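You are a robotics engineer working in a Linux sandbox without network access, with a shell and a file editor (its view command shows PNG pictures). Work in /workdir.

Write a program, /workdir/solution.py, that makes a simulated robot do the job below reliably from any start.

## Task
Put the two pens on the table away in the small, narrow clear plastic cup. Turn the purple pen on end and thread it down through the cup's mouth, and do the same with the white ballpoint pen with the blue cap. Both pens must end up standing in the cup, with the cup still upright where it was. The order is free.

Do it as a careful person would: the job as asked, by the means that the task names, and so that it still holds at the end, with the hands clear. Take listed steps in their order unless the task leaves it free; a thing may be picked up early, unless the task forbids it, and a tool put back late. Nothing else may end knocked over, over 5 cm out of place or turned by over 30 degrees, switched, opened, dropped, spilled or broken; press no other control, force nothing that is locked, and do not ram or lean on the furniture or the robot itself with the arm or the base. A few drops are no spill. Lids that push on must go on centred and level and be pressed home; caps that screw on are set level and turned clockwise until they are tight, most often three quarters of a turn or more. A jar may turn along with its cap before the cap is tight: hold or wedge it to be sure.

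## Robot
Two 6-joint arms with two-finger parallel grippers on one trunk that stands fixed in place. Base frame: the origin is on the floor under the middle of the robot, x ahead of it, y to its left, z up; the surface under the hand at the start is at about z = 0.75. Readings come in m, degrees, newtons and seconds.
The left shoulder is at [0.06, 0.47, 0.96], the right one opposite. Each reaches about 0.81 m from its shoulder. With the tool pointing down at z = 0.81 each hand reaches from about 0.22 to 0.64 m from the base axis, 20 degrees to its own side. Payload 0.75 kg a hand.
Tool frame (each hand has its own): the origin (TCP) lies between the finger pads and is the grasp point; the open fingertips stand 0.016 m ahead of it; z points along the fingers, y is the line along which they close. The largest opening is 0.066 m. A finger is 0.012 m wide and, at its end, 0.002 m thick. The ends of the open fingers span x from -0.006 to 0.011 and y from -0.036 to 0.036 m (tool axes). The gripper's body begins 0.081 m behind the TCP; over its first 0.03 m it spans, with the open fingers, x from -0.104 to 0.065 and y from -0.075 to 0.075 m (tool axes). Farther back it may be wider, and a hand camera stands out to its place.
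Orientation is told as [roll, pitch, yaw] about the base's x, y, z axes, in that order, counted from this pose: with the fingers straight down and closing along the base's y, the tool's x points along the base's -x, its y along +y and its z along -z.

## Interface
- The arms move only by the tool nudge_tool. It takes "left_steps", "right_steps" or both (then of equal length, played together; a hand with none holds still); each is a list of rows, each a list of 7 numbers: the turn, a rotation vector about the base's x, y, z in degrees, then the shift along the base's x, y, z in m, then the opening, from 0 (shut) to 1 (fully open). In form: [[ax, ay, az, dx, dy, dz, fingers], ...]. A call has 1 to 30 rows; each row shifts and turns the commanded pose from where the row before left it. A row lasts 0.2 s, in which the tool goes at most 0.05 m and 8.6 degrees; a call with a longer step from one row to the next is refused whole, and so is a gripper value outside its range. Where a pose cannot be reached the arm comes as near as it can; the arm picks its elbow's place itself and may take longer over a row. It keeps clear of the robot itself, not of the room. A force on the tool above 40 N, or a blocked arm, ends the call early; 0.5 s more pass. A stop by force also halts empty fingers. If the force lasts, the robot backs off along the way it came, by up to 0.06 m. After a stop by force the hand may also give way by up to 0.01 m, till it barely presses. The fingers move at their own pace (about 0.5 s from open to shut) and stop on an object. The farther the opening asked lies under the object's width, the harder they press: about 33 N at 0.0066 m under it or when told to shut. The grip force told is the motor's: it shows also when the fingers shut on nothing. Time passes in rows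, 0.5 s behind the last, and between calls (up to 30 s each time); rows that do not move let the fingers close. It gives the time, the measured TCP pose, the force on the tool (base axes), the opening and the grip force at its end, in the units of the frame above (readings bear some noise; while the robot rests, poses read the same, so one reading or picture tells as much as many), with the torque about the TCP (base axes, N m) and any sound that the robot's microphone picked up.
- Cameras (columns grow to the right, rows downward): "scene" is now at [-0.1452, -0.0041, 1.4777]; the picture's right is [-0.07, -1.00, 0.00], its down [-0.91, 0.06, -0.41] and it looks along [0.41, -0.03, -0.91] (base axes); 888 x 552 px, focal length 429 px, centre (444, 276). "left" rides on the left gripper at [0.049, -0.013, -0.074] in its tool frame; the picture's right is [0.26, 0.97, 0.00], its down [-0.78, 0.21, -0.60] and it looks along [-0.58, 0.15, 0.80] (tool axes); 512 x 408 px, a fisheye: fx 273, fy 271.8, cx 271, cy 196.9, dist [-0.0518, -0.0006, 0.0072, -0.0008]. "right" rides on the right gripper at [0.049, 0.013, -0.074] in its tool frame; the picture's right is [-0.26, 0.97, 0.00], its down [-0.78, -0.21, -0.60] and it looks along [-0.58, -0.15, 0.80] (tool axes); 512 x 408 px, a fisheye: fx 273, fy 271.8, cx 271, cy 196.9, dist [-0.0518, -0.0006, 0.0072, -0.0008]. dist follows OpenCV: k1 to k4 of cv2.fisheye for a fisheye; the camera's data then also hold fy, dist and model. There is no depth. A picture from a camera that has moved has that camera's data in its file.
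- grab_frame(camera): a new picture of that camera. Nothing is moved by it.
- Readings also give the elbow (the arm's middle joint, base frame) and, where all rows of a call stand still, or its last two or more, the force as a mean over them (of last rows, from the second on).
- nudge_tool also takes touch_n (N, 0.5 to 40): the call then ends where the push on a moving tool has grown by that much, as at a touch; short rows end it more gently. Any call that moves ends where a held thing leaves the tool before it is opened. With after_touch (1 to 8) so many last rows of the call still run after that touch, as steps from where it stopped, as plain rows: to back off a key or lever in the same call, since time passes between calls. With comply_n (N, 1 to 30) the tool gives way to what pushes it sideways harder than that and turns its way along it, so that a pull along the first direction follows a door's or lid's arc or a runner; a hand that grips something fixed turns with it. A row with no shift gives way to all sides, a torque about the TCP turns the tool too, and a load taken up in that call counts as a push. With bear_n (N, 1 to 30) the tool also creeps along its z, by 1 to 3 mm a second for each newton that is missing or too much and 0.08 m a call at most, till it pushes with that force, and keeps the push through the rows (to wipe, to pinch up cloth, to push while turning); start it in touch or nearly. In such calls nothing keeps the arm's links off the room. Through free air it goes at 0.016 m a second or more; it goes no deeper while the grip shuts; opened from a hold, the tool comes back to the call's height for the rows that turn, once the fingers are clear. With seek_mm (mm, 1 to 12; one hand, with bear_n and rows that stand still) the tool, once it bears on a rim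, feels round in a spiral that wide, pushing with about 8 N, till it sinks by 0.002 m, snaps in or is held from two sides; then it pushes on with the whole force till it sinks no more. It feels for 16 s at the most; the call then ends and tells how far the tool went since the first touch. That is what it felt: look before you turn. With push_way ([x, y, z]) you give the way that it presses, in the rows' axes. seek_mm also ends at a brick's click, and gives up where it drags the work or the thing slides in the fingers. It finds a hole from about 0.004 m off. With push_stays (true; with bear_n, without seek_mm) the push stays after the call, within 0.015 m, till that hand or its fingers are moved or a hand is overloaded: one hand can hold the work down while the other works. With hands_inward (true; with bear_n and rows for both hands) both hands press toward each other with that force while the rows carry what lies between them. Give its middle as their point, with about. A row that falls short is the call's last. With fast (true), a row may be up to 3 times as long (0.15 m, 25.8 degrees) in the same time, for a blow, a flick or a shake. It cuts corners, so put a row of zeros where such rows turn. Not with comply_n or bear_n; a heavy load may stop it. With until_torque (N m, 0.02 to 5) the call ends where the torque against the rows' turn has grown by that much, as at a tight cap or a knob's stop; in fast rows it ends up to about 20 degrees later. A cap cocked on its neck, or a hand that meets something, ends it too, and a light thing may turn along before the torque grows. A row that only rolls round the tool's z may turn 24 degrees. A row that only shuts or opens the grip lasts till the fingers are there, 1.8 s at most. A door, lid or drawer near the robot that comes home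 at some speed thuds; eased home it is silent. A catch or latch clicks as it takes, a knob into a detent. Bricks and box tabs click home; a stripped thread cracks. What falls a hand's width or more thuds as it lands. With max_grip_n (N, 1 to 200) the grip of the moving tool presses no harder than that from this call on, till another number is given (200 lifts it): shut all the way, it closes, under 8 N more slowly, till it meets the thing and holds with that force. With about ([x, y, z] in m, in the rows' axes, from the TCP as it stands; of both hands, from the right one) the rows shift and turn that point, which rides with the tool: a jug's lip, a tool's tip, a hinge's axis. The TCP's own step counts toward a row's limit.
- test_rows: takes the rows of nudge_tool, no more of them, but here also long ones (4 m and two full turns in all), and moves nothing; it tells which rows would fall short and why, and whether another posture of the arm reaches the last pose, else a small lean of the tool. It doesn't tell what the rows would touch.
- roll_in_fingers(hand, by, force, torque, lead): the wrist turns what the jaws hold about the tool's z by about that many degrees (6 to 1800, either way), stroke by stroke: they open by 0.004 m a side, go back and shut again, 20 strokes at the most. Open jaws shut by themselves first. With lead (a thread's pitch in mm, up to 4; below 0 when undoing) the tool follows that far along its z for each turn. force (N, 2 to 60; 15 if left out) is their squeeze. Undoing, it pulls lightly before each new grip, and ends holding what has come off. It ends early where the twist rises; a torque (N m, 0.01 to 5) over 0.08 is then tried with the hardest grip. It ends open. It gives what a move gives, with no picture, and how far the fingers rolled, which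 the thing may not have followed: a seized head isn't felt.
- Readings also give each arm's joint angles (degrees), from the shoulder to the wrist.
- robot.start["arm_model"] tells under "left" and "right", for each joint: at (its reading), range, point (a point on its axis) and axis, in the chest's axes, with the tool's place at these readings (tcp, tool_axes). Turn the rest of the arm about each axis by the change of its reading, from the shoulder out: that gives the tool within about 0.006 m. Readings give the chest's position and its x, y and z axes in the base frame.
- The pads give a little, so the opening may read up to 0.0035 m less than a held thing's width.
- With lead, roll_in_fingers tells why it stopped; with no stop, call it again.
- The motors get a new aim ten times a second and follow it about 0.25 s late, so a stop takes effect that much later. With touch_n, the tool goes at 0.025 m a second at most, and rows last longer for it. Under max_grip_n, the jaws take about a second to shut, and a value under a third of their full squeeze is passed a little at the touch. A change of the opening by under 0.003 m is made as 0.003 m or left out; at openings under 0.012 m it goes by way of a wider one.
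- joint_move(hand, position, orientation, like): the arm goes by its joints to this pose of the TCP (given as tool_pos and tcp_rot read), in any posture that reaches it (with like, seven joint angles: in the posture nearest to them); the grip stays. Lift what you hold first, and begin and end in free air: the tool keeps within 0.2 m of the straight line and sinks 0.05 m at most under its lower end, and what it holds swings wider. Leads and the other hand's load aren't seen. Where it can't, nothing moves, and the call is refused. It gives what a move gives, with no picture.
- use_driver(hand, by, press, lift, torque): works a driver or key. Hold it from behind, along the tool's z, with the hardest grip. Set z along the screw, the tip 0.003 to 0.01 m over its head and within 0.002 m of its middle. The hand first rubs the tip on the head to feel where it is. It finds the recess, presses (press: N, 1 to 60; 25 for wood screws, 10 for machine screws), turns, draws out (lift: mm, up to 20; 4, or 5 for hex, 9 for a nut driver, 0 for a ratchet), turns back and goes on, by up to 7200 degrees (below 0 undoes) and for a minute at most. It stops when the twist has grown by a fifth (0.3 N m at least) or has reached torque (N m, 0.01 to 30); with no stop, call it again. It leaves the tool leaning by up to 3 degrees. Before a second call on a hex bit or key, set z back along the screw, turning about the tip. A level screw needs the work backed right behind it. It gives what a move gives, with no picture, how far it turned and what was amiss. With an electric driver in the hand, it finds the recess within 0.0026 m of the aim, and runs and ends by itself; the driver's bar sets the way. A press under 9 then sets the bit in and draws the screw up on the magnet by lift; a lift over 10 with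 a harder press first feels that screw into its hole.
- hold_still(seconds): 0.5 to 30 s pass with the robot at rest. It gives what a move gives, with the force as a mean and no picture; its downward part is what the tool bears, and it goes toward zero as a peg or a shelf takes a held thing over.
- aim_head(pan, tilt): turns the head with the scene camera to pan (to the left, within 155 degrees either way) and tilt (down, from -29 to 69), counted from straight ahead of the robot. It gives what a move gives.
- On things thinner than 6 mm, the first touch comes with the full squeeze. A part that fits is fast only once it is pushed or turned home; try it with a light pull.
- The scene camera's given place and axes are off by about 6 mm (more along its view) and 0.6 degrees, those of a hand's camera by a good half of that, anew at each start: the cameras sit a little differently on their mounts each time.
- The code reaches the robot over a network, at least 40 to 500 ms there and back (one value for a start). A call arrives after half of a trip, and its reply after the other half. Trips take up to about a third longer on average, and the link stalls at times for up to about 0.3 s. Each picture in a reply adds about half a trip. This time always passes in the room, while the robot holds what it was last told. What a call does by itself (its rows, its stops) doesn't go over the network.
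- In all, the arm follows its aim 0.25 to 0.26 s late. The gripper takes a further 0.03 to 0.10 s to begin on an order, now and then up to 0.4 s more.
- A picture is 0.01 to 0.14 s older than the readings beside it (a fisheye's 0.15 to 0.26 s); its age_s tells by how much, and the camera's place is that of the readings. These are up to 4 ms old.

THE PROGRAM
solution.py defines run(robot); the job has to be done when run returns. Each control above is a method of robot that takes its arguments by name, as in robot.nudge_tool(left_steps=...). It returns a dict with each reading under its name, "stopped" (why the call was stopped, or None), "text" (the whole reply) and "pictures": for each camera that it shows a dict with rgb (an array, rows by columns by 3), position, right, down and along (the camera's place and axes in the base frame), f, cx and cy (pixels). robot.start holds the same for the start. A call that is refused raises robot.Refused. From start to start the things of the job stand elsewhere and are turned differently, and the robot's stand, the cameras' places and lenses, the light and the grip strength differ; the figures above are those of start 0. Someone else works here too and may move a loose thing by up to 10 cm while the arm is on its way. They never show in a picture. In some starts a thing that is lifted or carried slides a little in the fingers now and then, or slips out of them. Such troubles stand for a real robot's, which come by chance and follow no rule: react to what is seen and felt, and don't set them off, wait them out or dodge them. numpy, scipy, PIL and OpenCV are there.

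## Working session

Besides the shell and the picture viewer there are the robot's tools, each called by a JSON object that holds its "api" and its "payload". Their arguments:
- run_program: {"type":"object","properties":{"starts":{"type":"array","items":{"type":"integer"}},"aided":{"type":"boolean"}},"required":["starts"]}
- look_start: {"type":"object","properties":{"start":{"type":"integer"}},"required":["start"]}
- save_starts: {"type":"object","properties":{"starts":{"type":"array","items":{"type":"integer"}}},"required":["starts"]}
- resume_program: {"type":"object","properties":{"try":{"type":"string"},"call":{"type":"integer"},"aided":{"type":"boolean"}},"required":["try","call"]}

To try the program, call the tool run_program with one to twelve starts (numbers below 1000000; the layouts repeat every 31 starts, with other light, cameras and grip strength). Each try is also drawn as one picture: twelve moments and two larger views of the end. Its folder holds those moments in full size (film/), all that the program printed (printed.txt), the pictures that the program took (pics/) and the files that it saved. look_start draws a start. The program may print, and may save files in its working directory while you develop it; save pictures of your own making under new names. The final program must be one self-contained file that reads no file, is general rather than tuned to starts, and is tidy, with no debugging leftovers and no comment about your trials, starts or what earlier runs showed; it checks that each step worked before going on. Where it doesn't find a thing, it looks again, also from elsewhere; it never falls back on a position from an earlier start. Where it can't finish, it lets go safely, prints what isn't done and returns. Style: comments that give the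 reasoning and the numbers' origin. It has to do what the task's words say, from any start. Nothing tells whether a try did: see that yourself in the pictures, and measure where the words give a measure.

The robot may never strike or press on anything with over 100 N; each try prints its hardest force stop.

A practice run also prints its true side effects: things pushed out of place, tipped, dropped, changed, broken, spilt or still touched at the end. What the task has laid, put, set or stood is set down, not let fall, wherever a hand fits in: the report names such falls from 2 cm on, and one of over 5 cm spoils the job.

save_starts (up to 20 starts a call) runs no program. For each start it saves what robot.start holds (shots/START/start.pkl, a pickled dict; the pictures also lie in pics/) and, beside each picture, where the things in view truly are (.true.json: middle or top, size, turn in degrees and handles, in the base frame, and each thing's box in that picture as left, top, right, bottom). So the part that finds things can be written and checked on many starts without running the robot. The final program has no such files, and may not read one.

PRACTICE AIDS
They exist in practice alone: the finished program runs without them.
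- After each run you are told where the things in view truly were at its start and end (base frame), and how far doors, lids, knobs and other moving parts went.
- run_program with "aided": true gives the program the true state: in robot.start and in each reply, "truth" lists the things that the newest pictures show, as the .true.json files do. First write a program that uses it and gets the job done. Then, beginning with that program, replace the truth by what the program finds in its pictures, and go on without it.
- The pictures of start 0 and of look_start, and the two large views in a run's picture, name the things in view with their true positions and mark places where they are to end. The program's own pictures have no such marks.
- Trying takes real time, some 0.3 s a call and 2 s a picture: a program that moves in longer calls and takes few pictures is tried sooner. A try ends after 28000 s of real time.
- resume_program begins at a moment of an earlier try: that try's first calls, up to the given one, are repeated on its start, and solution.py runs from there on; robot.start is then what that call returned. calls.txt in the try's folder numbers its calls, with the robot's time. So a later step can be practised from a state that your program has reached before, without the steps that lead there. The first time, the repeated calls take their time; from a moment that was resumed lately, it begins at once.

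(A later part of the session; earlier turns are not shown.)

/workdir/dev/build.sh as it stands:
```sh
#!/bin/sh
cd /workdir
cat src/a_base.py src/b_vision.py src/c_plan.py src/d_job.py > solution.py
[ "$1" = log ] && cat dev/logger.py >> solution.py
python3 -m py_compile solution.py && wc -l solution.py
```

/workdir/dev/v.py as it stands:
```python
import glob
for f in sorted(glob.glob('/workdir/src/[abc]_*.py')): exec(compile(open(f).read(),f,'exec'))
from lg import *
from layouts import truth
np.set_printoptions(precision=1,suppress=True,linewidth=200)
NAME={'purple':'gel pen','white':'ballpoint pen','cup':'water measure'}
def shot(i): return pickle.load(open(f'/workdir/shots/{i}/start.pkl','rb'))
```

{"api": "run_program", "payload": {"starts": [157,161,163,164,167,168,171,173,179,180,181,183]}}

```text
start 157: the program ran to its end; ended at 180 s after 121 calls; force stops 0; side effects: none; picture: runs/018_start157/film.png
truly, at the start (base frame, m): gel pen middle [0.446, -0.136, 0.757], turned 123.0 degrees; water measure middle [0.364, -0.009, 0.788], turned 138.0 degrees; ballpoint pen middle [0.42, 0.094, 0.755], turned -81.0 degrees; PAID stamp middle [0.37, 0.25, 0.789], turned -90.0 degrees; ink pad middle [0.54, 0.24, 0.758], turned -90.0 degrees; water bill envelope middle [0.42, 0.38, 0.752], turned 96.0 degrees; orange middle [0.603, -0.375, 0.788]; apple middle [0.65, -0.303, 0.788], turned 90.0 degrees; fruit bowl middle [0.65, -0.35, 0.786], turned 90.0 degrees; calculator TOTAL key middle [0.643, 0.247, 0.768], slid to -0.0 (shut 0.0, open 0.002); stapler arm middle [0.68, 0.081, 0.791], turned to -0.0 degrees (shut 0.0, open 9.0); calculator TIMES key middle [0.643, 0.279, 0.768], slid to -0.0 (shut 0.0, open 0.002); apple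 middle [0.691, -0.374, 0.788], turned -170.0 degrees; calculator PLUS key middle [0.67, 0.247, 0.768], slid to -0.0 (shut 0.0, open 0.002); stapler middle [0.68, 0.08, 0.766], turned 90.0 degrees; calculator 00 key middle [0.643, 0.311, 0.768], slid to -0.0 (shut 0.0, open 0.002)
truly, at the end (base frame, m): gel pen middle [0.363, -0.011, 0.826], turned -175.0 degrees; water measure middle [0.364, -0.009, 0.788], turned 138.0 degrees; ballpoint pen middle [0.367, 0.001, 0.826], turned 169.0 degrees; junk mail envelope middle [0.43, 0.52, 0.76], turned 94.0 degrees; junk mail envelope middle [0.43, 0.52, 0.756], turned 91.0 degrees; junk mail envelope middle [0.43, 0.52, 0.752], turned 88.0 degrees; water bill envelope middle [0.42, 0.38, 0.752], turned 96.0 degrees; PAID stamp middle [0.37, 0.25, 0.789], turned -90.0 degrees; junk mail envelope middle [0.43, 0.65, 0.76], turned 94.0 degrees; junk mail envelope middle [0.43, 0.65, 0.756], turned 91.0 degrees; junk mail envelope middle [0.43, 0.65, 0.752], turned 88.0 degrees; orange middle [0.603, -0.375, 0.788]; ink pad middle [0.54, 0.24, 0.758], turned -90.0 degrees; calculator 0 key middle [0.643, 0.343, 0.768], slid to -0.0 (shut 0.0, open 0.002); fruit bowl middle [0.65, -0.35, 0.786], turned 90.0 degrees; apple middle [0.65, -0.303, 0.788], turned 90.0 degrees
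truly, parts that move: calculator TOTAL key slides from 0 (shut) to 2 (open) mm: -0 at the start, -0 to -0 on the way, -0 at the end; stapler arm turns from 0 (shut) to 9 (open) degrees: -0 at the start, -0 to -0 on the way, -0 at the end; calculator TIMES key slides from 0 (shut) to 2 (open) mm: -0 at the start, -0 to -0 on the way, -0 at the end; calculator PLUS key slides from 0 (shut) to 2 (open) mm: -0 at the start, -0 to -0 on the way, -0 at the end; calculator 00 key slides from 0 (shut) to 2 (open) mm: -0 at the start, -0 to -0 on the way, -0 at the end; calculator 0 key slides from 0 (shut) to 2 (open) mm: -0 at the start, -0 to -0 on the way, -0 at the end; calculator 3 key slides from 0 (shut) to 2 (open) mm: -0 at the start, -0 to -0 on the way, -0 at the end; calculator MINUS key slides from 0 (shut) to 2 (open) mm: -0 at the start, -0 to -0 on the way, -0 at the end
The purple pen stands in the cup.
The white pen stands in the cup.

start 161: the program ran to its end; ended at 229 s after 145 calls; force stops 0; side effects: none; picture: runs/018_start161/film.png
truly, at the start (base frame, m): gel pen middle [0.479, -0.088, 0.757], turned -78.0 degrees; water measure middle [0.591, 0.002, 0.788], turned -32.0 degrees; ballpoint pen middle [0.35, 0.033, 0.755], turned 51.0 degrees; PAID stamp middle [0.37, 0.25, 0.789], turned -90.0 degrees; ink pad middle [0.54, 0.24, 0.758], turned -90.0 degrees; orange middle [0.603, -0.375, 0.788]; apple middle [0.65, -0.303, 0.788], turned 90.0 degrees
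truly, at the end (base frame, m): gel pen middle [0.591, -0.002, 0.826], turned 153.0 degrees; water measure middle [0.591, 0.002, 0.788], turned -32.0 degrees; ballpoint pen middle [0.596, 0.009, 0.826], turned -172.0 degrees; junk mail envelope middle [0.43, 0.52, 0.76], turned 94.0 degrees; junk mail envelope middle [0.43, 0.52, 0.756], turned 91.0 degrees; junk mail envelope middle [0.43, 0.52, 0.752], turned 88.0 degrees; water bill envelope middle [0.42, 0.38, 0.752], turned 96.0 degrees; PAID stamp middle [0.37, 0.25, 0.789], turned -90.0 degrees; junk mail envelope middle [0.43, 0.65, 0.76], turned 94.0 degrees; junk mail envelope middle [0.43, 0.65, 0.756], turned 91.0 degrees; junk mail envelope middle [0.43, 0.65, 0.752], turned 88.0 degrees; orange middle [0.603, -0.375, 0.788]; ink pad middle [0.54, 0.24, 0.758], turned -90.0 degrees; calculator 0 key middle [0.643, 0.343, 0.768], slid to -0.0 (shut 0.0, open 0.002); fruit bowl middle [0.65, -0.35, 0.786], turned 90.0 degrees; calculator 00 key middle [0.643, 0.311, 0.768], slid to -0.0 (shut 0.0, open 0.002)
truly, parts that move: calculator 0 key slides from 0 (shut) to 2 (open) mm: -0 at the start, -0 to -0 on the way, -0 at the end; calculator 00 key slides from 0 (shut) to 2 (open) mm: -0 at the start, -0 to -0 on the way, -0 at the end; calculator 1 key slides from 0 (shut) to 2 (open) mm: -0 at the start, -0 to -0 on the way, -0 at the end; stapler arm turns from 0 (shut) to 9 (open) degrees: -0 at the start, -0 to -0 on the way, -0 at the end; calculator TOTAL key slides from 0 (shut) to 2 (open) mm: -0 at the start, -0 to -0 on the way, -0 at the end; calculator PLUS key slides from 0 (shut) to 2 (open) mm: -0 at the start, -0 to -0 on the way, -0 at the end; calculator TIMES key slides from 0 (shut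) to 2 (open) mm: -0 at the start, -0 to -0 on the way, -0 at the end; calculator 3 key slides from 0 (shut) to 2 (open) mm: -0 at the start, -0 to -0 on the way, -0 at the end
Starting this step anew: right arm: the pen has slipped out
The purple pen stands in the cup.
The white pen stands in the cup.

start 163: the program ran to its end; ended at 302 s after 165 calls; force stops 0; side effects: none; picture: runs/018_start163/film.png
truly, at the start (base frame, m): gel pen middle [0.454, -0.129, 0.757], turned 104.0 degrees; water measure middle [0.336, 0.103, 0.788], turned -78.0 degrees; ballpoint pen middle [0.396, -0.002, 0.755], turned -67.0 degrees; PAID stamp middle [0.32, 0.3, 0.789], turned -90.0 degrees; ink pad middle [0.49, 0.29, 0.758], turned -90.0 degrees; stapler arm middle [0.63, 0.131, 0.791], turned to -0.0 degrees (shut 0.0, open 9.0); stapler middle [0.63, 0.13, 0.766], turned 90.0 degrees; calculator TOTAL key middle [0.593, 0.297, 0.768], slid to -0.0 (shut 0.0, open 0.002); orange middle [0.553, -0.325, 0.788]; apple middle [0.6, -0.253, 0.788], turned 90.0 degrees; water bill envelope middle [0.37, 0.43, 0.752], turned 96.0 degrees; calculator TIMES key middle [0.593, 0.329, 0.768], slid to -0.0 (shut 0.0, open 0.002); calculator PLUS key middle [0.62, 0.297, 0.768], slid to -0.0 (shut 0.0, open 0.002); fruit bowl middle [0.6, -0.3, 0.786], turned 90.0 degrees; calculator 3 key middle [0.62, 0.329, 0.768], slid to -0.0 (shut 0.0, open 0.002); calculator 00 key middle [0.593, 0.361, 0.768], slid to -0.0 (shut 0.0, open 0.002)
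truly, at the end (base frame, m): gel pen middle [0.332, 0.099, 0.826], turned 148.0 degrees; water measure middle [0.336, 0.103, 0.788], turned -78.0 degrees; ballpoint pen middle [0.338, 0.111, 0.826], turned -143.0 degrees; water bill envelope middle [0.37, 0.43, 0.752], turned 96.0 degrees; junk mail envelope middle [0.38, 0.57, 0.76], turned 94.0 degrees; junk mail envelope middle [0.38, 0.57, 0.756], turned 91.0 degrees; junk mail envelope middle [0.38, 0.57, 0.752], turned 88.0 degrees; PAID stamp middle [0.32, 0.3, 0.789], turned -90.0 degrees; orange middle [0.553, -0.325, 0.788]; ink pad middle [0.49, 0.29, 0.758], turned -90.0 degrees; junk mail envelope middle [0.38, 0.7, 0.76], turned 94.0 degrees; junk mail envelope middle [0.38, 0.7, 0.756], turned 91.0 degrees; junk mail envelope middle [0.38, 0.7, 0.752], turned 88.0 degrees; calculator 0 key middle [0.593, 0.393, 0.768], slid to -0.0 (shut 0.0, open 0.002); calculator 00 key middle [0.593, 0.361, 0.768], slid to -0.0 (shut 0.0, open 0.002); calculator TIMES key middle [0.593, 0.329, 0.768], slid to -0.0 (shut 0.0, open 0.002)
truly, parts that move: stapler arm turns from 0 (shut) to 9 (open) degrees: -0 at the start, -0 to -0 on the way, -0 at the end; calculator TOTAL key slides from 0 (shut) to 2 (open) mm: -0 at the start, -0 to -0 on the way, -0 at the end; calculator TIMES key slides from 0 (shut) to 2 (open) mm: -0 at the start, -0 to -0 on the way, -0 at the end; calculator PLUS key slides from 0 (shut) to 2 (open) mm: -0 at the start, -0 to -0 on the way, -0 at the end; calculator 3 key slides from 0 (shut) to 2 (open) mm: -0 at the start, -0 to -0 on the way, -0 at the end; calculator 00 key slides from 0 (shut) to 2 (open) mm: -0 at the start, -0 to -0 on the way, -0 at the end; calculator 0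 key slides from 0 (shut) to 2 (open) mm: -0 at the start, -0 to -0 on the way, -0 at the end; calculator 1 key slides from 0 (shut) to 2 (open) mm: -0 at the start, -0 to -0 on the way, -0 at the end
Starting this step anew: right arm: the pen has slipped out
Starting this step anew: right arm: the pen has slipped out
The purple pen stands in the cup.
The white pen stands in the cup.

start 164: the program ran to its end; ended at 174 s after 114 calls; force stops 0; side effects: none; picture: runs/018_start164/film.png
truly, at the start (base frame, m): gel pen middle [0.559, -0.208, 0.757], turned 40.0 degrees; water measure middle [0.579, 0.028, 0.788], turned 176.0 degrees; ballpoint pen middle [0.426, 0.24, 0.755], turned 51.0 degrees; PAID stamp middle [0.47, 0.35, 0.789], turned -90.0 degrees; ink pad middle [0.64, 0.34, 0.758], turned -90.0 degrees
truly, at the end (base frame, m): gel pen middle [0.577, 0.027, 0.826], turned -28.0 degrees; water measure middle [0.579, 0.028, 0.788], turned 176.0 degrees; ballpoint pen middle [0.585, 0.038, 0.826], turned 31.0 degrees; PAID stamp middle [0.47, 0.35, 0.789], turned -90.0 degrees; water bill envelope middle [0.52, 0.48, 0.752], turned 96.0 degrees; junk mail envelope middle [0.53, 0.62, 0.76], turned 94.0 degrees; junk mail envelope middle [0.53, 0.62, 0.756], turned 91.0 degrees; junk mail envelope middle [0.53, 0.62, 0.752], turned 88.0 degrees; ink pad middle [0.64, 0.34, 0.758], turned -90.0 degrees; junk mail envelope middle [0.53, 0.75, 0.76], turned 94.0 degrees; junk mail envelope middle [0.53, 0.75, 0.756], turned 91.0 degrees; junk mail envelope middle [0.53, 0.75, 0.752], turned 88.0 degrees
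truly, parts that move: calculator TOTAL key slides from 0 (shut) to 2 (open) mm: -0 at the start, -0 to -0 on the way, -0 at the end; stapler arm turns from 0 (shut) to 9 (open) degrees: -0 at the start, -0 to -0 on the way, -0 at the end; calculator TIMES key slides from 0 (shut) to 2 (open) mm: -0 at the start, -0 to -0 on the way, -0 at the end; calculator PLUS key slides from 0 (shut) to 2 (open) mm: -0 at the start, -0 to -0 on the way, -0 at the end; calculator 00 key slides from 0 (shut) to 2 (open) mm: -0 at the start, -0 to -0 on the way, -0 at the end; calculator 3 key slides from 0 (shut) to 2 (open) mm: -0 at the start, -0 to -0 on the way, -0 at the end; calculator MINUS key slides from 0 (shut) to 2 (open) mm: -0 at the start, -0 to -0 on the way, -0 at the end; calculator 0 key slides from 0 (shut) to 2 (open) mm: -0 at the start, -0 to -0 on the way, -0 at the end
The purple pen stands in the cup.
The white pen stands in the cup.

start 167: the program ran to its end; ended at 220 s after 142 calls; force stops 0; side effects: none; picture: runs/018_start167/film.png
truly, at the start (base frame, m): gel pen middle [0.499, -0.14, 0.757], turned -98.0 degrees; water measure middle [0.451, 0.111, 0.788], turned 73.0 degrees; ballpoint pen middle [0.474, 0.176, 0.755], turned 90.0 degrees; PAID stamp middle [0.32, 0.3, 0.789], turned -90.0 degrees; ink pad middle [0.49, 0.29, 0.758], turned -90.0 degrees; apple middle [0.6, -0.253, 0.788], turned 90.0 degrees; orange middle [0.553, -0.325, 0.788]; water bill envelope middle [0.37, 0.43, 0.752], turned 96.0 degrees; fruit bowl middle [0.6, -0.3, 0.786], turned 90.0 degrees; stapler arm middle [0.63, 0.131, 0.791], turned to -0.0 degrees (shut 0.0, open 9.0); calculator TOTAL key middle [0.593, 0.297, 0.768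], slid to -0.0 (shut 0.0, open 0.002); calculator TIMES key middle [0.593, 0.329, 0.768], slid to -0.0 (shut 0.0, open 0.002); stapler middle [0.63, 0.13, 0.766], turned 90.0 degrees; calculator PLUS key middle [0.62, 0.297, 0.768], slid to -0.0 (shut 0.0, open 0.002); apple middle [0.641, -0.324, 0.788], turned -170.0 degrees; calculator 00 key middle [0.593, 0.361, 0.768], slid to -0.0 (shut 0.0, open 0.002)
truly, at the end (base frame, m): gel pen middle [0.451, 0.109, 0.826], turned -178.0 degrees; water measure middle [0.451, 0.111, 0.788], turned 73.0 degrees; ballpoint pen middle [0.455, 0.121, 0.826], turned 3.0 degrees; water bill envelope middle [0.37, 0.43, 0.752], turned 96.0 degrees; junk mail envelope middle [0.38, 0.57, 0.76], turned 94.0 degrees; junk mail envelope middle [0.38, 0.57, 0.756], turned 91.0 degrees; junk mail envelope middle [0.38, 0.57, 0.752], turned 88.0 degrees; PAID stamp middle [0.32, 0.3, 0.789], turned -90.0 degrees; ink pad middle [0.49, 0.29, 0.758], turned -90.0 degrees; orange middle [0.553, -0.325, 0.788]; junk mail envelope middle [0.38, 0.7, 0.76], turned 94.0 degrees; junk mail envelope middle [0.38, 0.7, 0.756], turned 91.0 degrees; junk mail envelope middle [0.38, 0.7, 0.752], turned 88.0 degrees; calculator 0 key middle [0.593, 0.393, 0.768], slid to -0.0 (shut 0.0, open 0.002); calculator 00 key middle [0.593, 0.361, 0.768], slid to -0.0 (shut 0.0, open 0.002); calculator TIMES key middle [0.593, 0.329, 0.768], slid to -0.0 (shut 0.0, open 0.002)
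truly, parts that move: stapler arm turns from 0 (shut) to 9 (open) degrees: -0 at the start, -0 to -0 on the way, -0 at the end; calculator TOTAL key slides from 0 (shut) to 2 (open) mm: -0 at the start, -0 to -0 on the way, -0 at the end; calculator TIMES key slides from 0 (shut) to 2 (open) mm: -0 at the start, -0 to -0 on the way, -0 at the end; calculator PLUS key slides from 0 (shut) to 2 (open) mm: -0 at the start, -0 to -0 on the way, -0 at the end; calculator 00 key slides from 0 (shut) to 2 (open) mm: -0 at the start, -0 to -0 on the way, -0 at the end; calculator 0 key slides from 0 (shut) to 2 (open) mm: -0 at the start, -0 to -0 on the way, -0 at the end; calculator MINUS key slides from 0 (shut) to 2 (open) mm: -0 at the start, -0 to -0 on the way, -0 at the end; calculator 3 key slides from 0 (shut) to 2 (open) mm: -0 at the start, -0 to -0 on the way, -0 at the end
Starting this step anew: left arm: the pen has slipped out
The purple pen stands in the cup.
The white pen stands in the cup.

start 168: the program ran to its end; ended at 189 s after 118 calls; force stops 0; side effects: none; picture: runs/018_start168/film.png
truly, at the start (base frame, m): gel pen middle [0.348, -0.048, 0.757], turned -157.0 degrees; water measure middle [0.532, -0.05, 0.788], turned 48.0 degrees; ballpoint pen middle [0.45, 0.129, 0.755], turned -76.0 degrees; PAID stamp middle [0.32, 0.3, 0.789], turned -90.0 degrees; orange middle [0.553, -0.325, 0.788]; apple middle [0.6, -0.253, 0.788], turned 90.0 degrees; ink pad middle [0.49, 0.29, 0.758], turned -90.0 degrees; fruit bowl middle [0.6, -0.3, 0.786], turned 90.0 degrees; apple middle [0.641, -0.324, 0.788], turned -170.0 degrees
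truly, at the end (base frame, m): gel pen middle [0.524, -0.053, 0.826], turned -19.0 degrees; water measure middle [0.532, -0.05, 0.788], turned 48.0 degrees; ballpoint pen middle [0.535, -0.042, 0.826], turned 24.0 degrees; water bill envelope middle [0.37, 0.43, 0.752], turned 96.0 degrees; junk mail envelope middle [0.38, 0.57, 0.76], turned 94.0 degrees; junk mail envelope middle [0.38, 0.57, 0.756], turned 91.0 degrees; junk mail envelope middle [0.38, 0.57, 0.752], turned 88.0 degrees; PAID stamp middle [0.32, 0.3, 0.789], turned -90.0 degrees; ink pad middle [0.49, 0.29, 0.758], turned -90.0 degrees; junk mail envelope middle [0.38, 0.7, 0.76], turned 94.0 degrees; junk mail envelope middle [0.38, 0.7, 0.756], turned 91.0 degrees; orange middle [0.553, -0.325, 0.788]; junk mail envelope middle [0.38, 0.7, 0.752], turned 88.0 degrees; calculator 0 key middle [0.593, 0.393, 0.768], slid to -0.0 (shut 0.0, open 0.002); calculator 00 key middle [0.593, 0.361, 0.768], slid to -0.0 (shut 0.0, open 0.002); calculator TIMES key middle [0.593, 0.329, 0.768], slid to -0.0 (shut 0.0, open 0.002)
truly, parts that move: calculator 0 key slides from 0 (shut) to 2 (open) mm: -0 at the start, -0 to -0 on the way, -0 at the end; calculator 00 key slides from 0 (shut) to 2 (open) mm: -0 at the start, -0 to -0 on the way, -0 at the end; calculator TIMES key slides from 0 (shut) to 2 (open) mm: -0 at the start, -0 to -0 on the way, -0 at the end; calculator 1 key slides from 0 (shut) to 2 (open) mm: -0 at the start, -0 to -0 on the way, -0 at the end; stapler arm turns from 0 (shut) to 9 (open) degrees: -0 at the start, -0 to -0 on the way, -0 at the end; calculator TOTAL key slides from 0 (shut) to 2 (open) mm: -0 at the start, -0 to -0 on the way, -0 at the end; calculator PLUS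 key slides from 0 (shut) to 2 (open) mm: -0 at the start, -0 to -0 on the way, -0 at the end; calculator 3 key slides from 0 (shut) to 2 (open) mm: -0 at the start, -0 to -0 on the way, -0 at the end
The purple pen stands in the cup.
The white pen stands in the cup.

start 171: the program ran to its end; ended at 198 s after 117 calls; force stops 0; side effects: none; picture: runs/018_start171/film.png
truly, at the start (base frame, m): gel pen middle [0.361, -0.077, 0.757], turned -53.0 degrees; water measure middle [0.585, 0.049, 0.788], turned -44.0 degrees; ballpoint pen middle [0.357, 0.165, 0.755], turned 114.0 degrees; orange middle [0.603, -0.175, 0.788]; apple middle [0.65, -0.103, 0.788], turned 90.0 degrees; fruit bowl middle [0.65, -0.15, 0.786], turned 90.0 degrees; apple middle [0.691, -0.174, 0.788], turned -170.0 degrees; PAID stamp middle [0.37, 0.45, 0.789], turned -90.0 degrees
truly, at the end (base frame, m): gel pen middle [0.585, 0.046, 0.826], turned 148.0 degrees; water measure middle [0.585, 0.049, 0.788], turned -44.0 degrees; ballpoint pen middle [0.594, 0.061, 0.827], turned 12.0 degrees; PAID stamp middle [0.37, 0.45, 0.789], turned -90.0 degrees; water bill envelope middle [0.42, 0.58, 0.752], turned 96.0 degrees; ink pad middle [0.54, 0.44, 0.758], turned -90.0 degrees; junk mail envelope middle [0.43, 0.72, 0.76], turned 94.0 degrees; junk mail envelope middle [0.43, 0.72, 0.756], turned 91.0 degrees; junk mail envelope middle [0.43, 0.72, 0.752], turned 88.0 degrees; calculator TIMES key middle [0.643, 0.479, 0.768], slid to -0.0 (shut 0.0, open 0.002); calculator TOTAL key middle [0.643, 0.447, 0.768], slid to -0.0 (shut 0.0, open 0.002); calculator 00 key middle [0.643, 0.511, 0.768], slid to -0.0 (shut 0.0, open 0.002); calculator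 0 key middle [0.643, 0.543, 0.768], slid to -0.0 (shut 0.0, open 0.002); calculator 3 key middle [0.67, 0.479, 0.768], slid to -0.0 (shut 0.0, open 0.002); calculator PLUS key middle [0.67, 0.447, 0.768], slid to -0.0 (shut 0.0, open 0.002); calculator 2 key middle [0.67, 0.511, 0.768], slid to -0.0 (shut 0.0, open 0.002)
truly, parts that move: calculator TIMES key slides from 0 (shut) to 2 (open) mm: -0 at the start, -0 to -0 on the way, -0 at the end; calculator TOTAL key slides from 0 (shut) to 2 (open) mm: -0 at the start, -0 to -0 on the way, -0 at the end; calculator 00 key slides from 0 (shut) to 2 (open) mm: -0 at the start, -0 to -0 on the way, -0 at the end; calculator 0 key slides from 0 (shut) to 2 (open) mm: -0 at the start, -0 to -0 on the way, -0 at the end; calculator 3 key slides from 0 (shut) to 2 (open) mm: -0 at the start, -0 to -0 on the way, -0 at the end; calculator PLUS key slides from 0 (shut) to 2 (open) mm: -0 at the start, -0 to -0 on the way, -0 at the end; calculator 2 key slides from 0 (shut) to 2 (open) mm: -0 at the start, -0 to -0 on the way, -0 at the end; stapler arm turns from 0 (shut) to 9 (open) degrees: -0 at the start, -0 to -0 on the way, -0 at the end
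The purple pen stands in the cup.
The white pen stands in the cup.

start 173: the program ran to its end; ended at 188 s after 120 calls; force stops 0; side effects: none; picture: runs/018_start173/film.png
truly, at the start (base frame, m): gel pen middle [0.392, -0.211, 0.757], turned 66.0 degrees; water measure middle [0.497, -0.019, 0.788], turned 23.0 degrees; ballpoint pen middle [0.408, 0.012, 0.755], turned 19.0 degrees; PAID stamp middle [0.37, 0.25, 0.789], turned -90.0 degrees; ink pad middle [0.54, 0.24, 0.758], turned -90.0 degrees; water bill envelope middle [0.42, 0.38, 0.752], turned 96.0 degrees; stapler arm middle [0.68, 0.082, 0.791], turned to -0.0 degrees (shut 0.0, open 9.0); calculator TOTAL key middle [0.643, 0.247, 0.768], slid to -0.0 (shut 0.0, open 0.002); calculator TIMES key middle [0.643, 0.279, 0.768], slid to -0.0 (shut 0.0, open 0.002); stapler middle [0.68, 0.08, 0.766], turned 90.0 degrees; calculator PLUS key middle [0.67, 0.247, 0.768], slid to -0.0 (shut 0.0, open 0.002); calculator 00 key middle [0.643, 0.311, 0.768], slid to -0.0 (shut 0.0, open 0.002); calculator 3 key middle [0.67, 0.279, 0.768], slid to -0.0 (shut 0.0, open 0.002)
truly, at the end (base frame, m): gel pen middle [0.501, -0.023, 0.826], turned 163.0 degrees; water measure middle [0.497, -0.019, 0.788], turned 23.0 degrees; ballpoint pen middle [0.497, -0.01, 0.826], turned -160.0 degrees; junk mail envelope middle [0.43, 0.52, 0.76], turned 94.0 degrees; junk mail envelope middle [0.43, 0.52, 0.756], turned 91.0 degrees; junk mail envelope middle [0.43, 0.52, 0.752], turned 88.0 degrees; water bill envelope middle [0.42, 0.38, 0.752], turned 96.0 degrees; PAID stamp middle [0.37, 0.25, 0.789], turned -90.0 degrees; junk mail envelope middle [0.43, 0.65, 0.76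], turned 94.0 degrees; junk mail envelope middle [0.43, 0.65, 0.756], turned 91.0 degrees; junk mail envelope middle [0.43, 0.65, 0.752], turned 88.0 degrees; orange middle [0.603, -0.375, 0.788]; ink pad middle [0.54, 0.24, 0.758], turned -90.0 degrees; calculator 0 key middle [0.643, 0.343, 0.768], slid to -0.0 (shut 0.0, open 0.002); fruit bowl middle [0.65, -0.35, 0.786], turned 90.0 degrees; apple middle [0.65, -0.303, 0.788], turned 90.0 degrees
truly, parts that move: stapler arm turns from 0 (shut) to 9 (open) degrees: -0 at the start, -0 to -0 on the way, -0 at the end; calculator TOTAL key slides from 0 (shut) to 2 (open) mm: -0 at the start, -0 to -0 on the way, -0 at the end; calculator TIMES key slides from 0 (shut) to 2 (open) mm: -0 at the start, -0 to -0 on the way, -0 at the end; calculator PLUS key slides from 0 (shut) to 2 (open) mm: -0 at the start, -0 to -0 on the way, -0 at the end; calculator 00 key slides from 0 (shut) to 2 (open) mm: -0 at the start, -0 to -0 on the way, -0 at the end; calculator 3 key slides from 0 (shut) to 2 (open) mm: -0 at the start, -0 to -0 on the way, -0 at the end; calculator 0 key slides from 0 (shut) to 2 (open) mm: -0 at the start, -0 to -0 on the way, -0 at the end; calculator 1 key slides from 0 (shut) to 2 (open) mm: -0 at the start, -0 to -0 on the way, -0 at the end
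The purple pen stands in the cup.
The white pen stands in the cup.

start 179: the program ran to its end; ended at 201 s after 119 calls; force stops 0; side effects: none; picture: runs/018_start179/film.png
truly, at the start (base frame, m): gel pen middle [0.512, -0.08, 0.757], turned 73.0 degrees; water measure middle [0.364, -0.075, 0.788], turned -110.0 degrees; ballpoint pen middle [0.476, 0.079, 0.755], turned 60.0 degrees; PAID stamp middle [0.32, 0.3, 0.789], turned -90.0 degrees; ink pad middle [0.49, 0.29, 0.758], turned -90.0 degrees; stapler arm middle [0.63, 0.131, 0.791], turned to -0.0 degrees (shut 0.0, open 9.0); water bill envelope middle [0.37, 0.43, 0.752], turned 96.0 degrees; calculator TOTAL key middle [0.593, 0.297, 0.768], slid to -0.0 (shut 0.0, open 0.002); stapler middle [0.63, 0.13, 0.766], turned 90.0 degrees; orange middle [0.553, -0.325, 0.788]; calculator TIMES key middle [0.593, 0.329, 0.768], slid to -0.0 (shut 0.0, open 0.002); calculator PLUS key middle [0.62, 0.297, 0.768], slid to -0.0 (shut 0.0, open 0.002); apple middle [0.6, -0.253, 0.788], turned 90.0 degrees; calculator 00 key middle [0.593, 0.361, 0.768], slid to -0.0 (shut 0.0, open 0.002); calculator 3 key middle [0.62, 0.329, 0.768], slid to -0.0 (shut 0.0, open 0.002); calculator MINUS key middle [0.647, 0.297, 0.768], slid to -0.0 (shut 0.0, open 0.002)
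truly, at the end (base frame, m): gel pen middle [0.365, -0.082, 0.826], turned 7.0 degrees; water measure middle [0.364, -0.075, 0.788], turned -110.0 degrees; ballpoint pen middle [0.36, -0.07, 0.826], turned -173.0 degrees; water bill envelope middle [0.37, 0.43, 0.752], turned 96.0 degrees; junk mail envelope middle [0.38, 0.57, 0.76], turned 94.0 degrees; junk mail envelope middle [0.38, 0.57, 0.756], turned 91.0 degrees; junk mail envelope middle [0.38, 0.57, 0.752], turned 88.0 degrees; PAID stamp middle [0.32, 0.3, 0.789], turned -90.0 degrees; junk mail envelope middle [0.38, 0.7, 0.76], turned 94.0 degrees; ink pad middle [0.49, 0.29, 0.758], turned -90.0 degrees; junk mail envelope middle [0.38, 0.7, 0.756], turned 91.0 degrees; junk mail envelope middle [0.38, 0.7, 0.752], turned 88.0 degrees; orange middle [0.553, -0.325, 0.788]; calculator 0 key middle [0.593, 0.393, 0.768], slid to -0.0 (shut 0.0, open 0.002); calculator 00 key middle [0.593, 0.361, 0.768], slid to -0.0 (shut 0.0, open 0.002); calculator TIMES key middle [0.593, 0.329, 0.768], slid to -0.0 (shut 0.0, open 0.002)
truly, parts that move: stapler arm turns from 0 (shut) to 9 (open) degrees: -0 at the start, -0 to -0 on the way, -0 at the end; calculator TOTAL key slides from 0 (shut) to 2 (open) mm: -0 at the start, -0 to -0 on the way, -0 at the end; calculator TIMES key slides from 0 (shut) to 2 (open) mm: -0 at the start, -0 to -0 on the way, -0 at the end; calculator PLUS key slides from 0 (shut) to 2 (open) mm: -0 at the start, -0 to -0 on the way, -0 at the end; calculator 00 key slides from 0 (shut) to 2 (open) mm: -0 at the start, -0 to -0 on the way, -0 at the end; calculator 3 key slides from 0 (shut) to 2 (open) mm: -0 at the start, -0 to -0 on the way, -0 at the end; calculator MINUS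 key slides from 0 (shut) to 2 (open) mm: -0 at the start, -0 to -0 on the way, -0 at the end; calculator 0 key slides from 0 (shut) to 2 (open) mm: -0 at the start, -0 to -0 on the way, -0 at the end
The purple pen stands in the cup.
The white pen stands in the cup.

start 180: the program ran to its end; ended at 265 s after 166 calls; force stops 0; side effects: none; picture: runs/018_start180/film.png
truly, at the start (base frame, m): gel pen middle [0.321, -0.073, 0.757], turned 27.0 degrees; water measure middle [0.524, 0.113, 0.788], turned 146.0 degrees; ballpoint pen middle [0.397, 0.134, 0.755], turned -126.0 degrees; apple middle [0.6, -0.203, 0.788], turned 90.0 degrees; orange middle [0.553, -0.275, 0.788]; PAID stamp middle [0.32, 0.35, 0.789], turned -90.0 degrees; fruit bowl middle [0.6, -0.25, 0.786], turned 90.0 degrees; ink pad middle [0.49, 0.34, 0.758], turned -90.0 degrees; apple middle [0.641, -0.274, 0.788], turned -170.0 degrees; stapler arm middle [0.63, 0.181, 0.791], turned to -0.0 degrees (shut 0.0, open 9.0)
truly, at the end (base frame, m): gel pen middle [0.521, 0.106, 0.826], turned -115.0 degrees; water measure middle [0.524, 0.113, 0.788], turned 146.0 degrees; ballpoint pen middle [0.524, 0.12, 0.826], turned 113.0 degrees; water bill envelope middle [0.37, 0.48, 0.752], turned 96.0 degrees; PAID stamp middle [0.32, 0.35, 0.789], turned -90.0 degrees; junk mail envelope middle [0.38, 0.62, 0.76], turned 94.0 degrees; junk mail envelope middle [0.38, 0.62, 0.756], turned 91.0 degrees; junk mail envelope middle [0.38, 0.62, 0.752], turned 88.0 degrees; ink pad middle [0.49, 0.34, 0.758], turned -90.0 degrees; calculator 0 key middle [0.593, 0.443, 0.768], slid to -0.0 (shut 0.0, open 0.002); calculator 00 key middle [0.593, 0.411,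 0.768], slid to -0.0 (shut 0.0, open 0.002); calculator TIMES key middle [0.593, 0.379, 0.768], slid to -0.0 (shut 0.0, open 0.002); orange middle [0.553, -0.275, 0.788]; junk mail envelope middle [0.38, 0.75, 0.76], turned 94.0 degrees; calculator 1 key middle [0.62, 0.443, 0.768], slid to -0.0 (shut 0.0, open 0.002); calculator TOTAL key middle [0.593, 0.347, 0.768], slid to -0.0 (shut 0.0, open 0.002)
truly, parts that move: stapler arm turns from 0 (shut) to 9 (open) degrees: -0 at the start, -0 to -0 on the way, -0 at the end; calculator 0 key slides from 0 (shut) to 2 (open) mm: -0 at the start, -0 to -0 on the way, -0 at the end; calculator 00 key slides from 0 (shut) to 2 (open) mm: -0 at the start, -0 to -0 on the way, -0 at the end; calculator TIMES key slides from 0 (shut) to 2 (open) mm: -0 at the start, -0 to -0 on the way, -0 at the end; calculator 1 key slides from 0 (shut) to 2 (open) mm: -0 at the start, -0 to -0 on the way, -0 at the end; calculator TOTAL key slides from 0 (shut) to 2 (open) mm: -0 at the start, -0 to -0 on the way, -0 at the end; calculator PLUS key slides from 0 (shut) to 2 (open) mm: -0 at the start, -0 to -0 on the way, -0 at the end; calculator 3 key slides from 0 (shut) to 2 (open) mm: -0 at the start, -0 to -0 on the way, -0 at the end
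Starting this step anew: left arm: the pen has slipped out
Starting this step anew: right arm: the pen has slipped out
The purple pen stands in the cup.
The white pen stands in the cup.

start 181: the program ran to its end; ended at 218 s after 145 calls; force stops 0; side effects: none; picture: runs/018_start181/film.png
truly, at the start (base frame, m): gel pen middle [0.417, -0.123, 0.757], turned -25.0 degrees; water measure middle [0.372, -0.005, 0.788], turned 100.0 degrees; ballpoint pen middle [0.324, 0.166, 0.755], turned 27.0 degrees; PAID stamp middle [0.37, 0.3, 0.789], turned -90.0 degrees; orange middle [0.603, -0.325, 0.788]; apple middle [0.65, -0.253, 0.788], turned 90.0 degrees; fruit bowl middle [0.65, -0.3, 0.786], turned 90.0 degrees
truly, at the end (base frame, m): gel pen middle [0.371, -0.011, 0.826], turned -170.0 degrees; water measure middle [0.372, -0.005, 0.788], turned 100.0 degrees; ballpoint pen middle [0.371, 0.004, 0.826], turned -39.0 degrees; water bill envelope middle [0.42, 0.43, 0.752], turned 96.0 degrees; junk mail envelope middle [0.43, 0.57, 0.76], turned 94.0 degrees; junk mail envelope middle [0.43, 0.57, 0.756], turned 91.0 degrees; junk mail envelope middle [0.43, 0.57, 0.752], turned 88.0 degrees; PAID stamp middle [0.37, 0.3, 0.789], turned -90.0 degrees; junk mail envelope middle [0.43, 0.7, 0.76], turned 94.0 degrees; junk mail envelope middle [0.43, 0.7, 0.756], turned 91.0 degrees; junk mail envelope middle [0.43, 0.7, 0.752], turned 88.0 degrees; ink pad middle [0.54, 0.29, 0.758], turned -90.0 degrees; orange middle [0.603, -0.325, 0.788]; calculator 0 key middle [0.643, 0.393, 0.768], slid to -0.0 (shut 0.0, open 0.002); calculator 00 key middle [0.643, 0.361, 0.768], slid to -0.0 (shut 0.0, open 0.002); calculator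 TIMES key middle [0.643, 0.329, 0.768], slid to -0.0 (shut 0.0, open 0.002)
truly, parts that move: calculator 0 key slides from 0 (shut) to 2 (open) mm: -0 at the start, -0 to -0 on the way, -0 at the end; calculator 00 key slides from 0 (shut) to 2 (open) mm: -0 at the start, -0 to -0 on the way, -0 at the end; calculator TIMES key slides from 0 (shut) to 2 (open) mm: -0 at the start, -0 to -0 on the way, -0 at the end; stapler arm turns from 0 (shut) to 9 (open) degrees: -0 at the start, -0 to -0 on the way, -0 at the end; calculator TOTAL key slides from 0 (shut) to 2 (open) mm: -0 at the start, -0 to -0 on the way, -0 at the end; calculator PLUS key slides from 0 (shut) to 2 (open) mm: -0 at the start, -0 to -0 on the way, -0 at the end; calculator 3 key slides from 0 (shut) to 2 (open) mm: -0 at the start, -0 to -0 on the way, -0 at the end; calculator MINUS key slides from 0 (shut) to 2 (open) mm: -0 at the start, -0 to -0 on the way, -0 at the end
Starting this step anew: right arm: the pen has slipped out
The purple pen stands in the cup.
The white pen stands in the cup.

start 183: the program ran to its end; ended at 272 s after 172 calls; force stops 0; side effects: none; picture: runs/018_start183/film.png
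truly, at the start (base frame, m): gel pen middle [0.37, -0.052, 0.757], turned 29.0 degrees; water measure middle [0.521, 0.091, 0.788], turned 111.0 degrees; ballpoint pen middle [0.338, 0.174, 0.755], turned -132.0 degrees; PAID stamp middle [0.32, 0.35, 0.789], turned -90.0 degrees; orange middle [0.553, -0.275, 0.788]; apple middle [0.6, -0.203, 0.788], turned 90.0 degrees; fruit bowl middle [0.6, -0.25, 0.786], turned 90.0 degrees; ink pad middle [0.49, 0.34, 0.758], turned -90.0 degrees; apple middle [0.641, -0.274, 0.788], turned -170.0 degrees; stapler arm middle [0.63, 0.181, 0.791], turned to -0.0 degrees (shut 0.0, open 9.0)
truly, at the end (base frame, m): gel pen middle [0.518, 0.087, 0.826], turned 159.0 degrees; water measure middle [0.521, 0.091, 0.788], turned 111.0 degrees; ballpoint pen middle [0.524, 0.1, 0.826], turned 120.0 degrees; PAID stamp middle [0.32, 0.35, 0.789], turned -90.0 degrees; water bill envelope middle [0.37, 0.48, 0.752], turned 96.0 degrees; junk mail envelope middle [0.38, 0.62, 0.76], turned 94.0 degrees; junk mail envelope middle [0.38, 0.62, 0.756], turned 91.0 degrees; junk mail envelope middle [0.38, 0.62, 0.752], turned 88.0 degrees; ink pad middle [0.49, 0.34, 0.758], turned -90.0 degrees; calculator 0 key middle [0.593, 0.443, 0.768], slid to -0.0 (shut 0.0, open 0.002); calculator 00 key middle [0.593, 0.411, 0.768], slid to -0.0 (shut 0.0, open 0.002); calculator TIMES key middle [0.593, 0.379, 0.768], slid to -0.0 (shut 0.0, open 0.002); orange middle [0.553, -0.275, 0.788]; calculator TOTAL key middle [0.593, 0.347, 0.768], slid to -0.0 (shut 0.0, open 0.002); calculator 1 key middle [0.62, 0.443, 0.768], slid to -0.0 (shut 0.0, open 0.002); calculator 2 key middle [0.62, 0.411, 0.768], slid to -0.0 (shut 0.0, open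 0.002)
truly, parts that move: stapler arm turns from 0 (shut) to 9 (open) degrees: -0 at the start, -0 to -0 on the way, -0 at the end; calculator 0 key slides from 0 (shut) to 2 (open) mm: -0 at the start, -0 to -0 on the way, -0 at the end; calculator 00 key slides from 0 (shut) to 2 (open) mm: -0 at the start, -0 to -0 on the way, -0 at the end; calculator TIMES key slides from 0 (shut) to 2 (open) mm: -0 at the start, -0 to -0 on the way, -0 at the end; calculator TOTAL key slides from 0 (shut) to 2 (open) mm: -0 at the start, -0 to -0 on the way, -0 at the end; calculator 1 key slides from 0 (shut) to 2 (open) mm: -0 at the start, -0 to -0 on the way, -0 at the end; calculator PLUS key slides from 0 (shut) to 2 (open) mm: -0 at the start, -0 to -0 on the way, -0 at the end; calculator 3 key slides from 0 (shut) to 2 (open) mm: -0 at the start, -0 to -0 on the way, -0 at the end
Starting this step anew: left arm: the pen has slipped out
Starting this step anew: left arm: the pen has slipped out
The purple pen stands in the cup.
The white pen stands in the cup.
```

```bash
cd /workdir; cp -r src /tmp/src_018; cp solution.py /tmp/final_018.py; ls runs/018_start163 runs/018_start163/pics | head -20 | tr '\n' ' '; echo; sed -n 20,32p runs/018_start163/calls.txt | cut -c1-200; cat /tmp/l1.py
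```

```text
runs/018_start163: calls.txt film film.png pics printed.txt solution.py  runs/018_start163/pics: 000_left.json 000_left.png 000_right.json 000_right.png 000_scene.json 000_scene.png 005_scene.json 005_scene.png 009_scene.json 009_scene.png 010_right.json 
20 38.8 s nudge_tool
21 40.2 s nudge_tool
22 41.2 s nudge_tool
23 42.2 s nudge_tool
24 43.2 s nudge_tool
25 44.1 s nudge_tool
26 47.1 s nudge_tool
27 49.5 s nudge_tool
28 55.2 s nudge_tool
29 55.4 s grab_frame
30 59.5 s nudge_tool
31 59.8 s grab_frame
32 62.5 s nudge_tool
import sys;sys.path.insert(0,'/workdir/dev')
exec(open('/workdir/dev/v.py').read())
s,log=load(sys.argv[1]);lo,hi=int(sys.argv[2]),int(sys.argv[3])
for i,(n,tag,kw,o) in enumerate(log):
    if lo<=i+1<=hi and n!='grab_frame':
        T={t['name']:t for t in o.get('truth') or []}
        h='left' if 'left_steps' in kw else 'right'
        rows=np.array(kw.get(h+'_steps',[[0]*7]))
        print(i+1,tag[-18:],h[0],len(rows),'d',rows[:,3:6].sum(0)*1e3,rows[:,:3].sum(0),'at',np.array(o.get(h+'_tool_pos',[0]))*1e3,'F',o.get(h+'_force'),o.get(h+'_finger_gap'),*['%s %s %s'%(k[:3],(np.array(T[k].get('centre',[0]))*1e3).round().astype(int),T[k].get('tilt')) for k in NAME.values() if k in T])
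```

View /workdir/runs/018_start163/film.png

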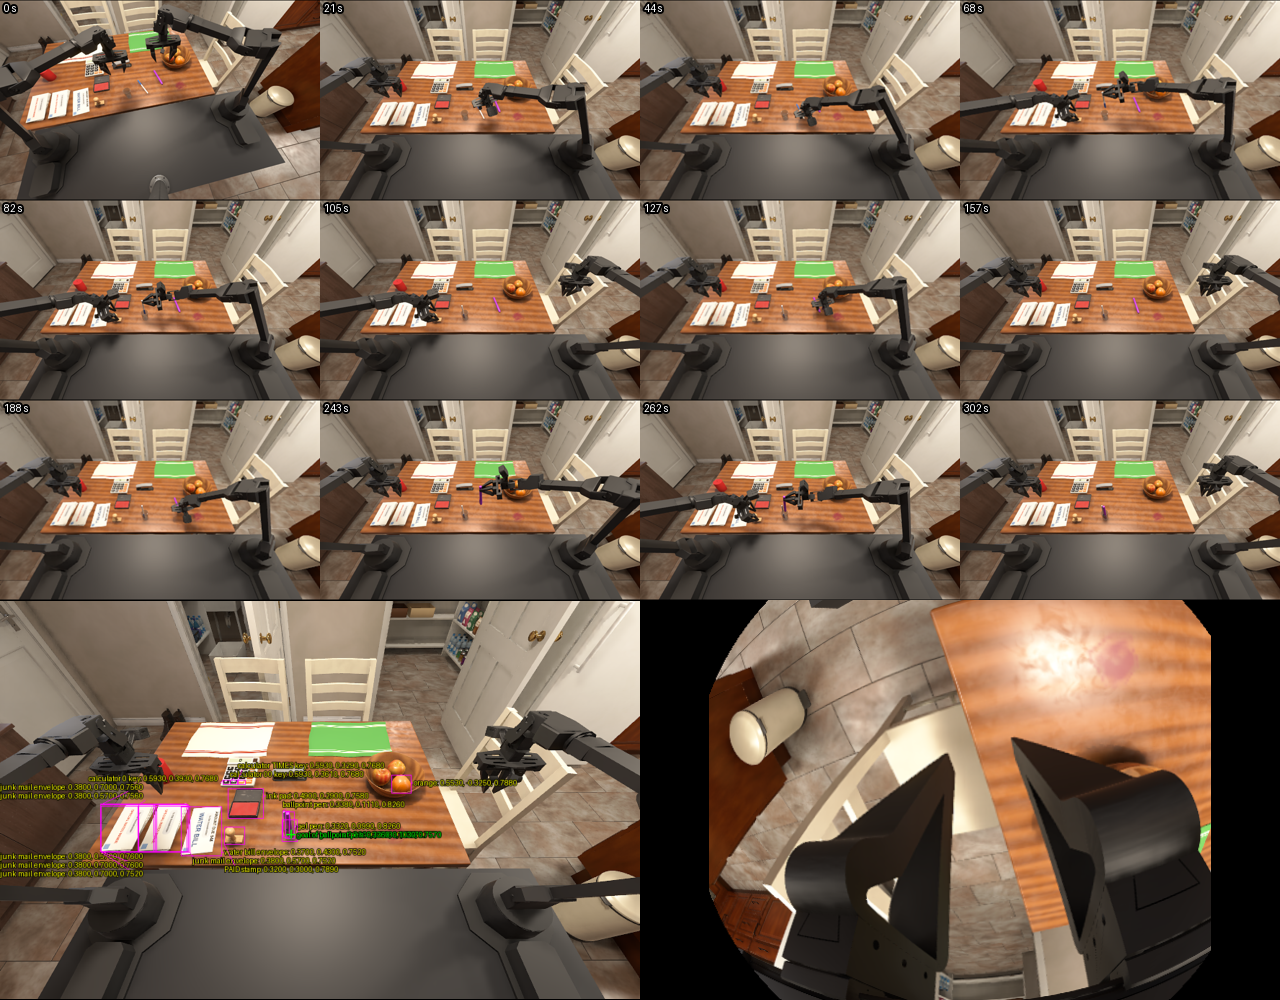

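```bash
cd /workdir && dev/build.sh log
```

```text
1326 solution.py
```

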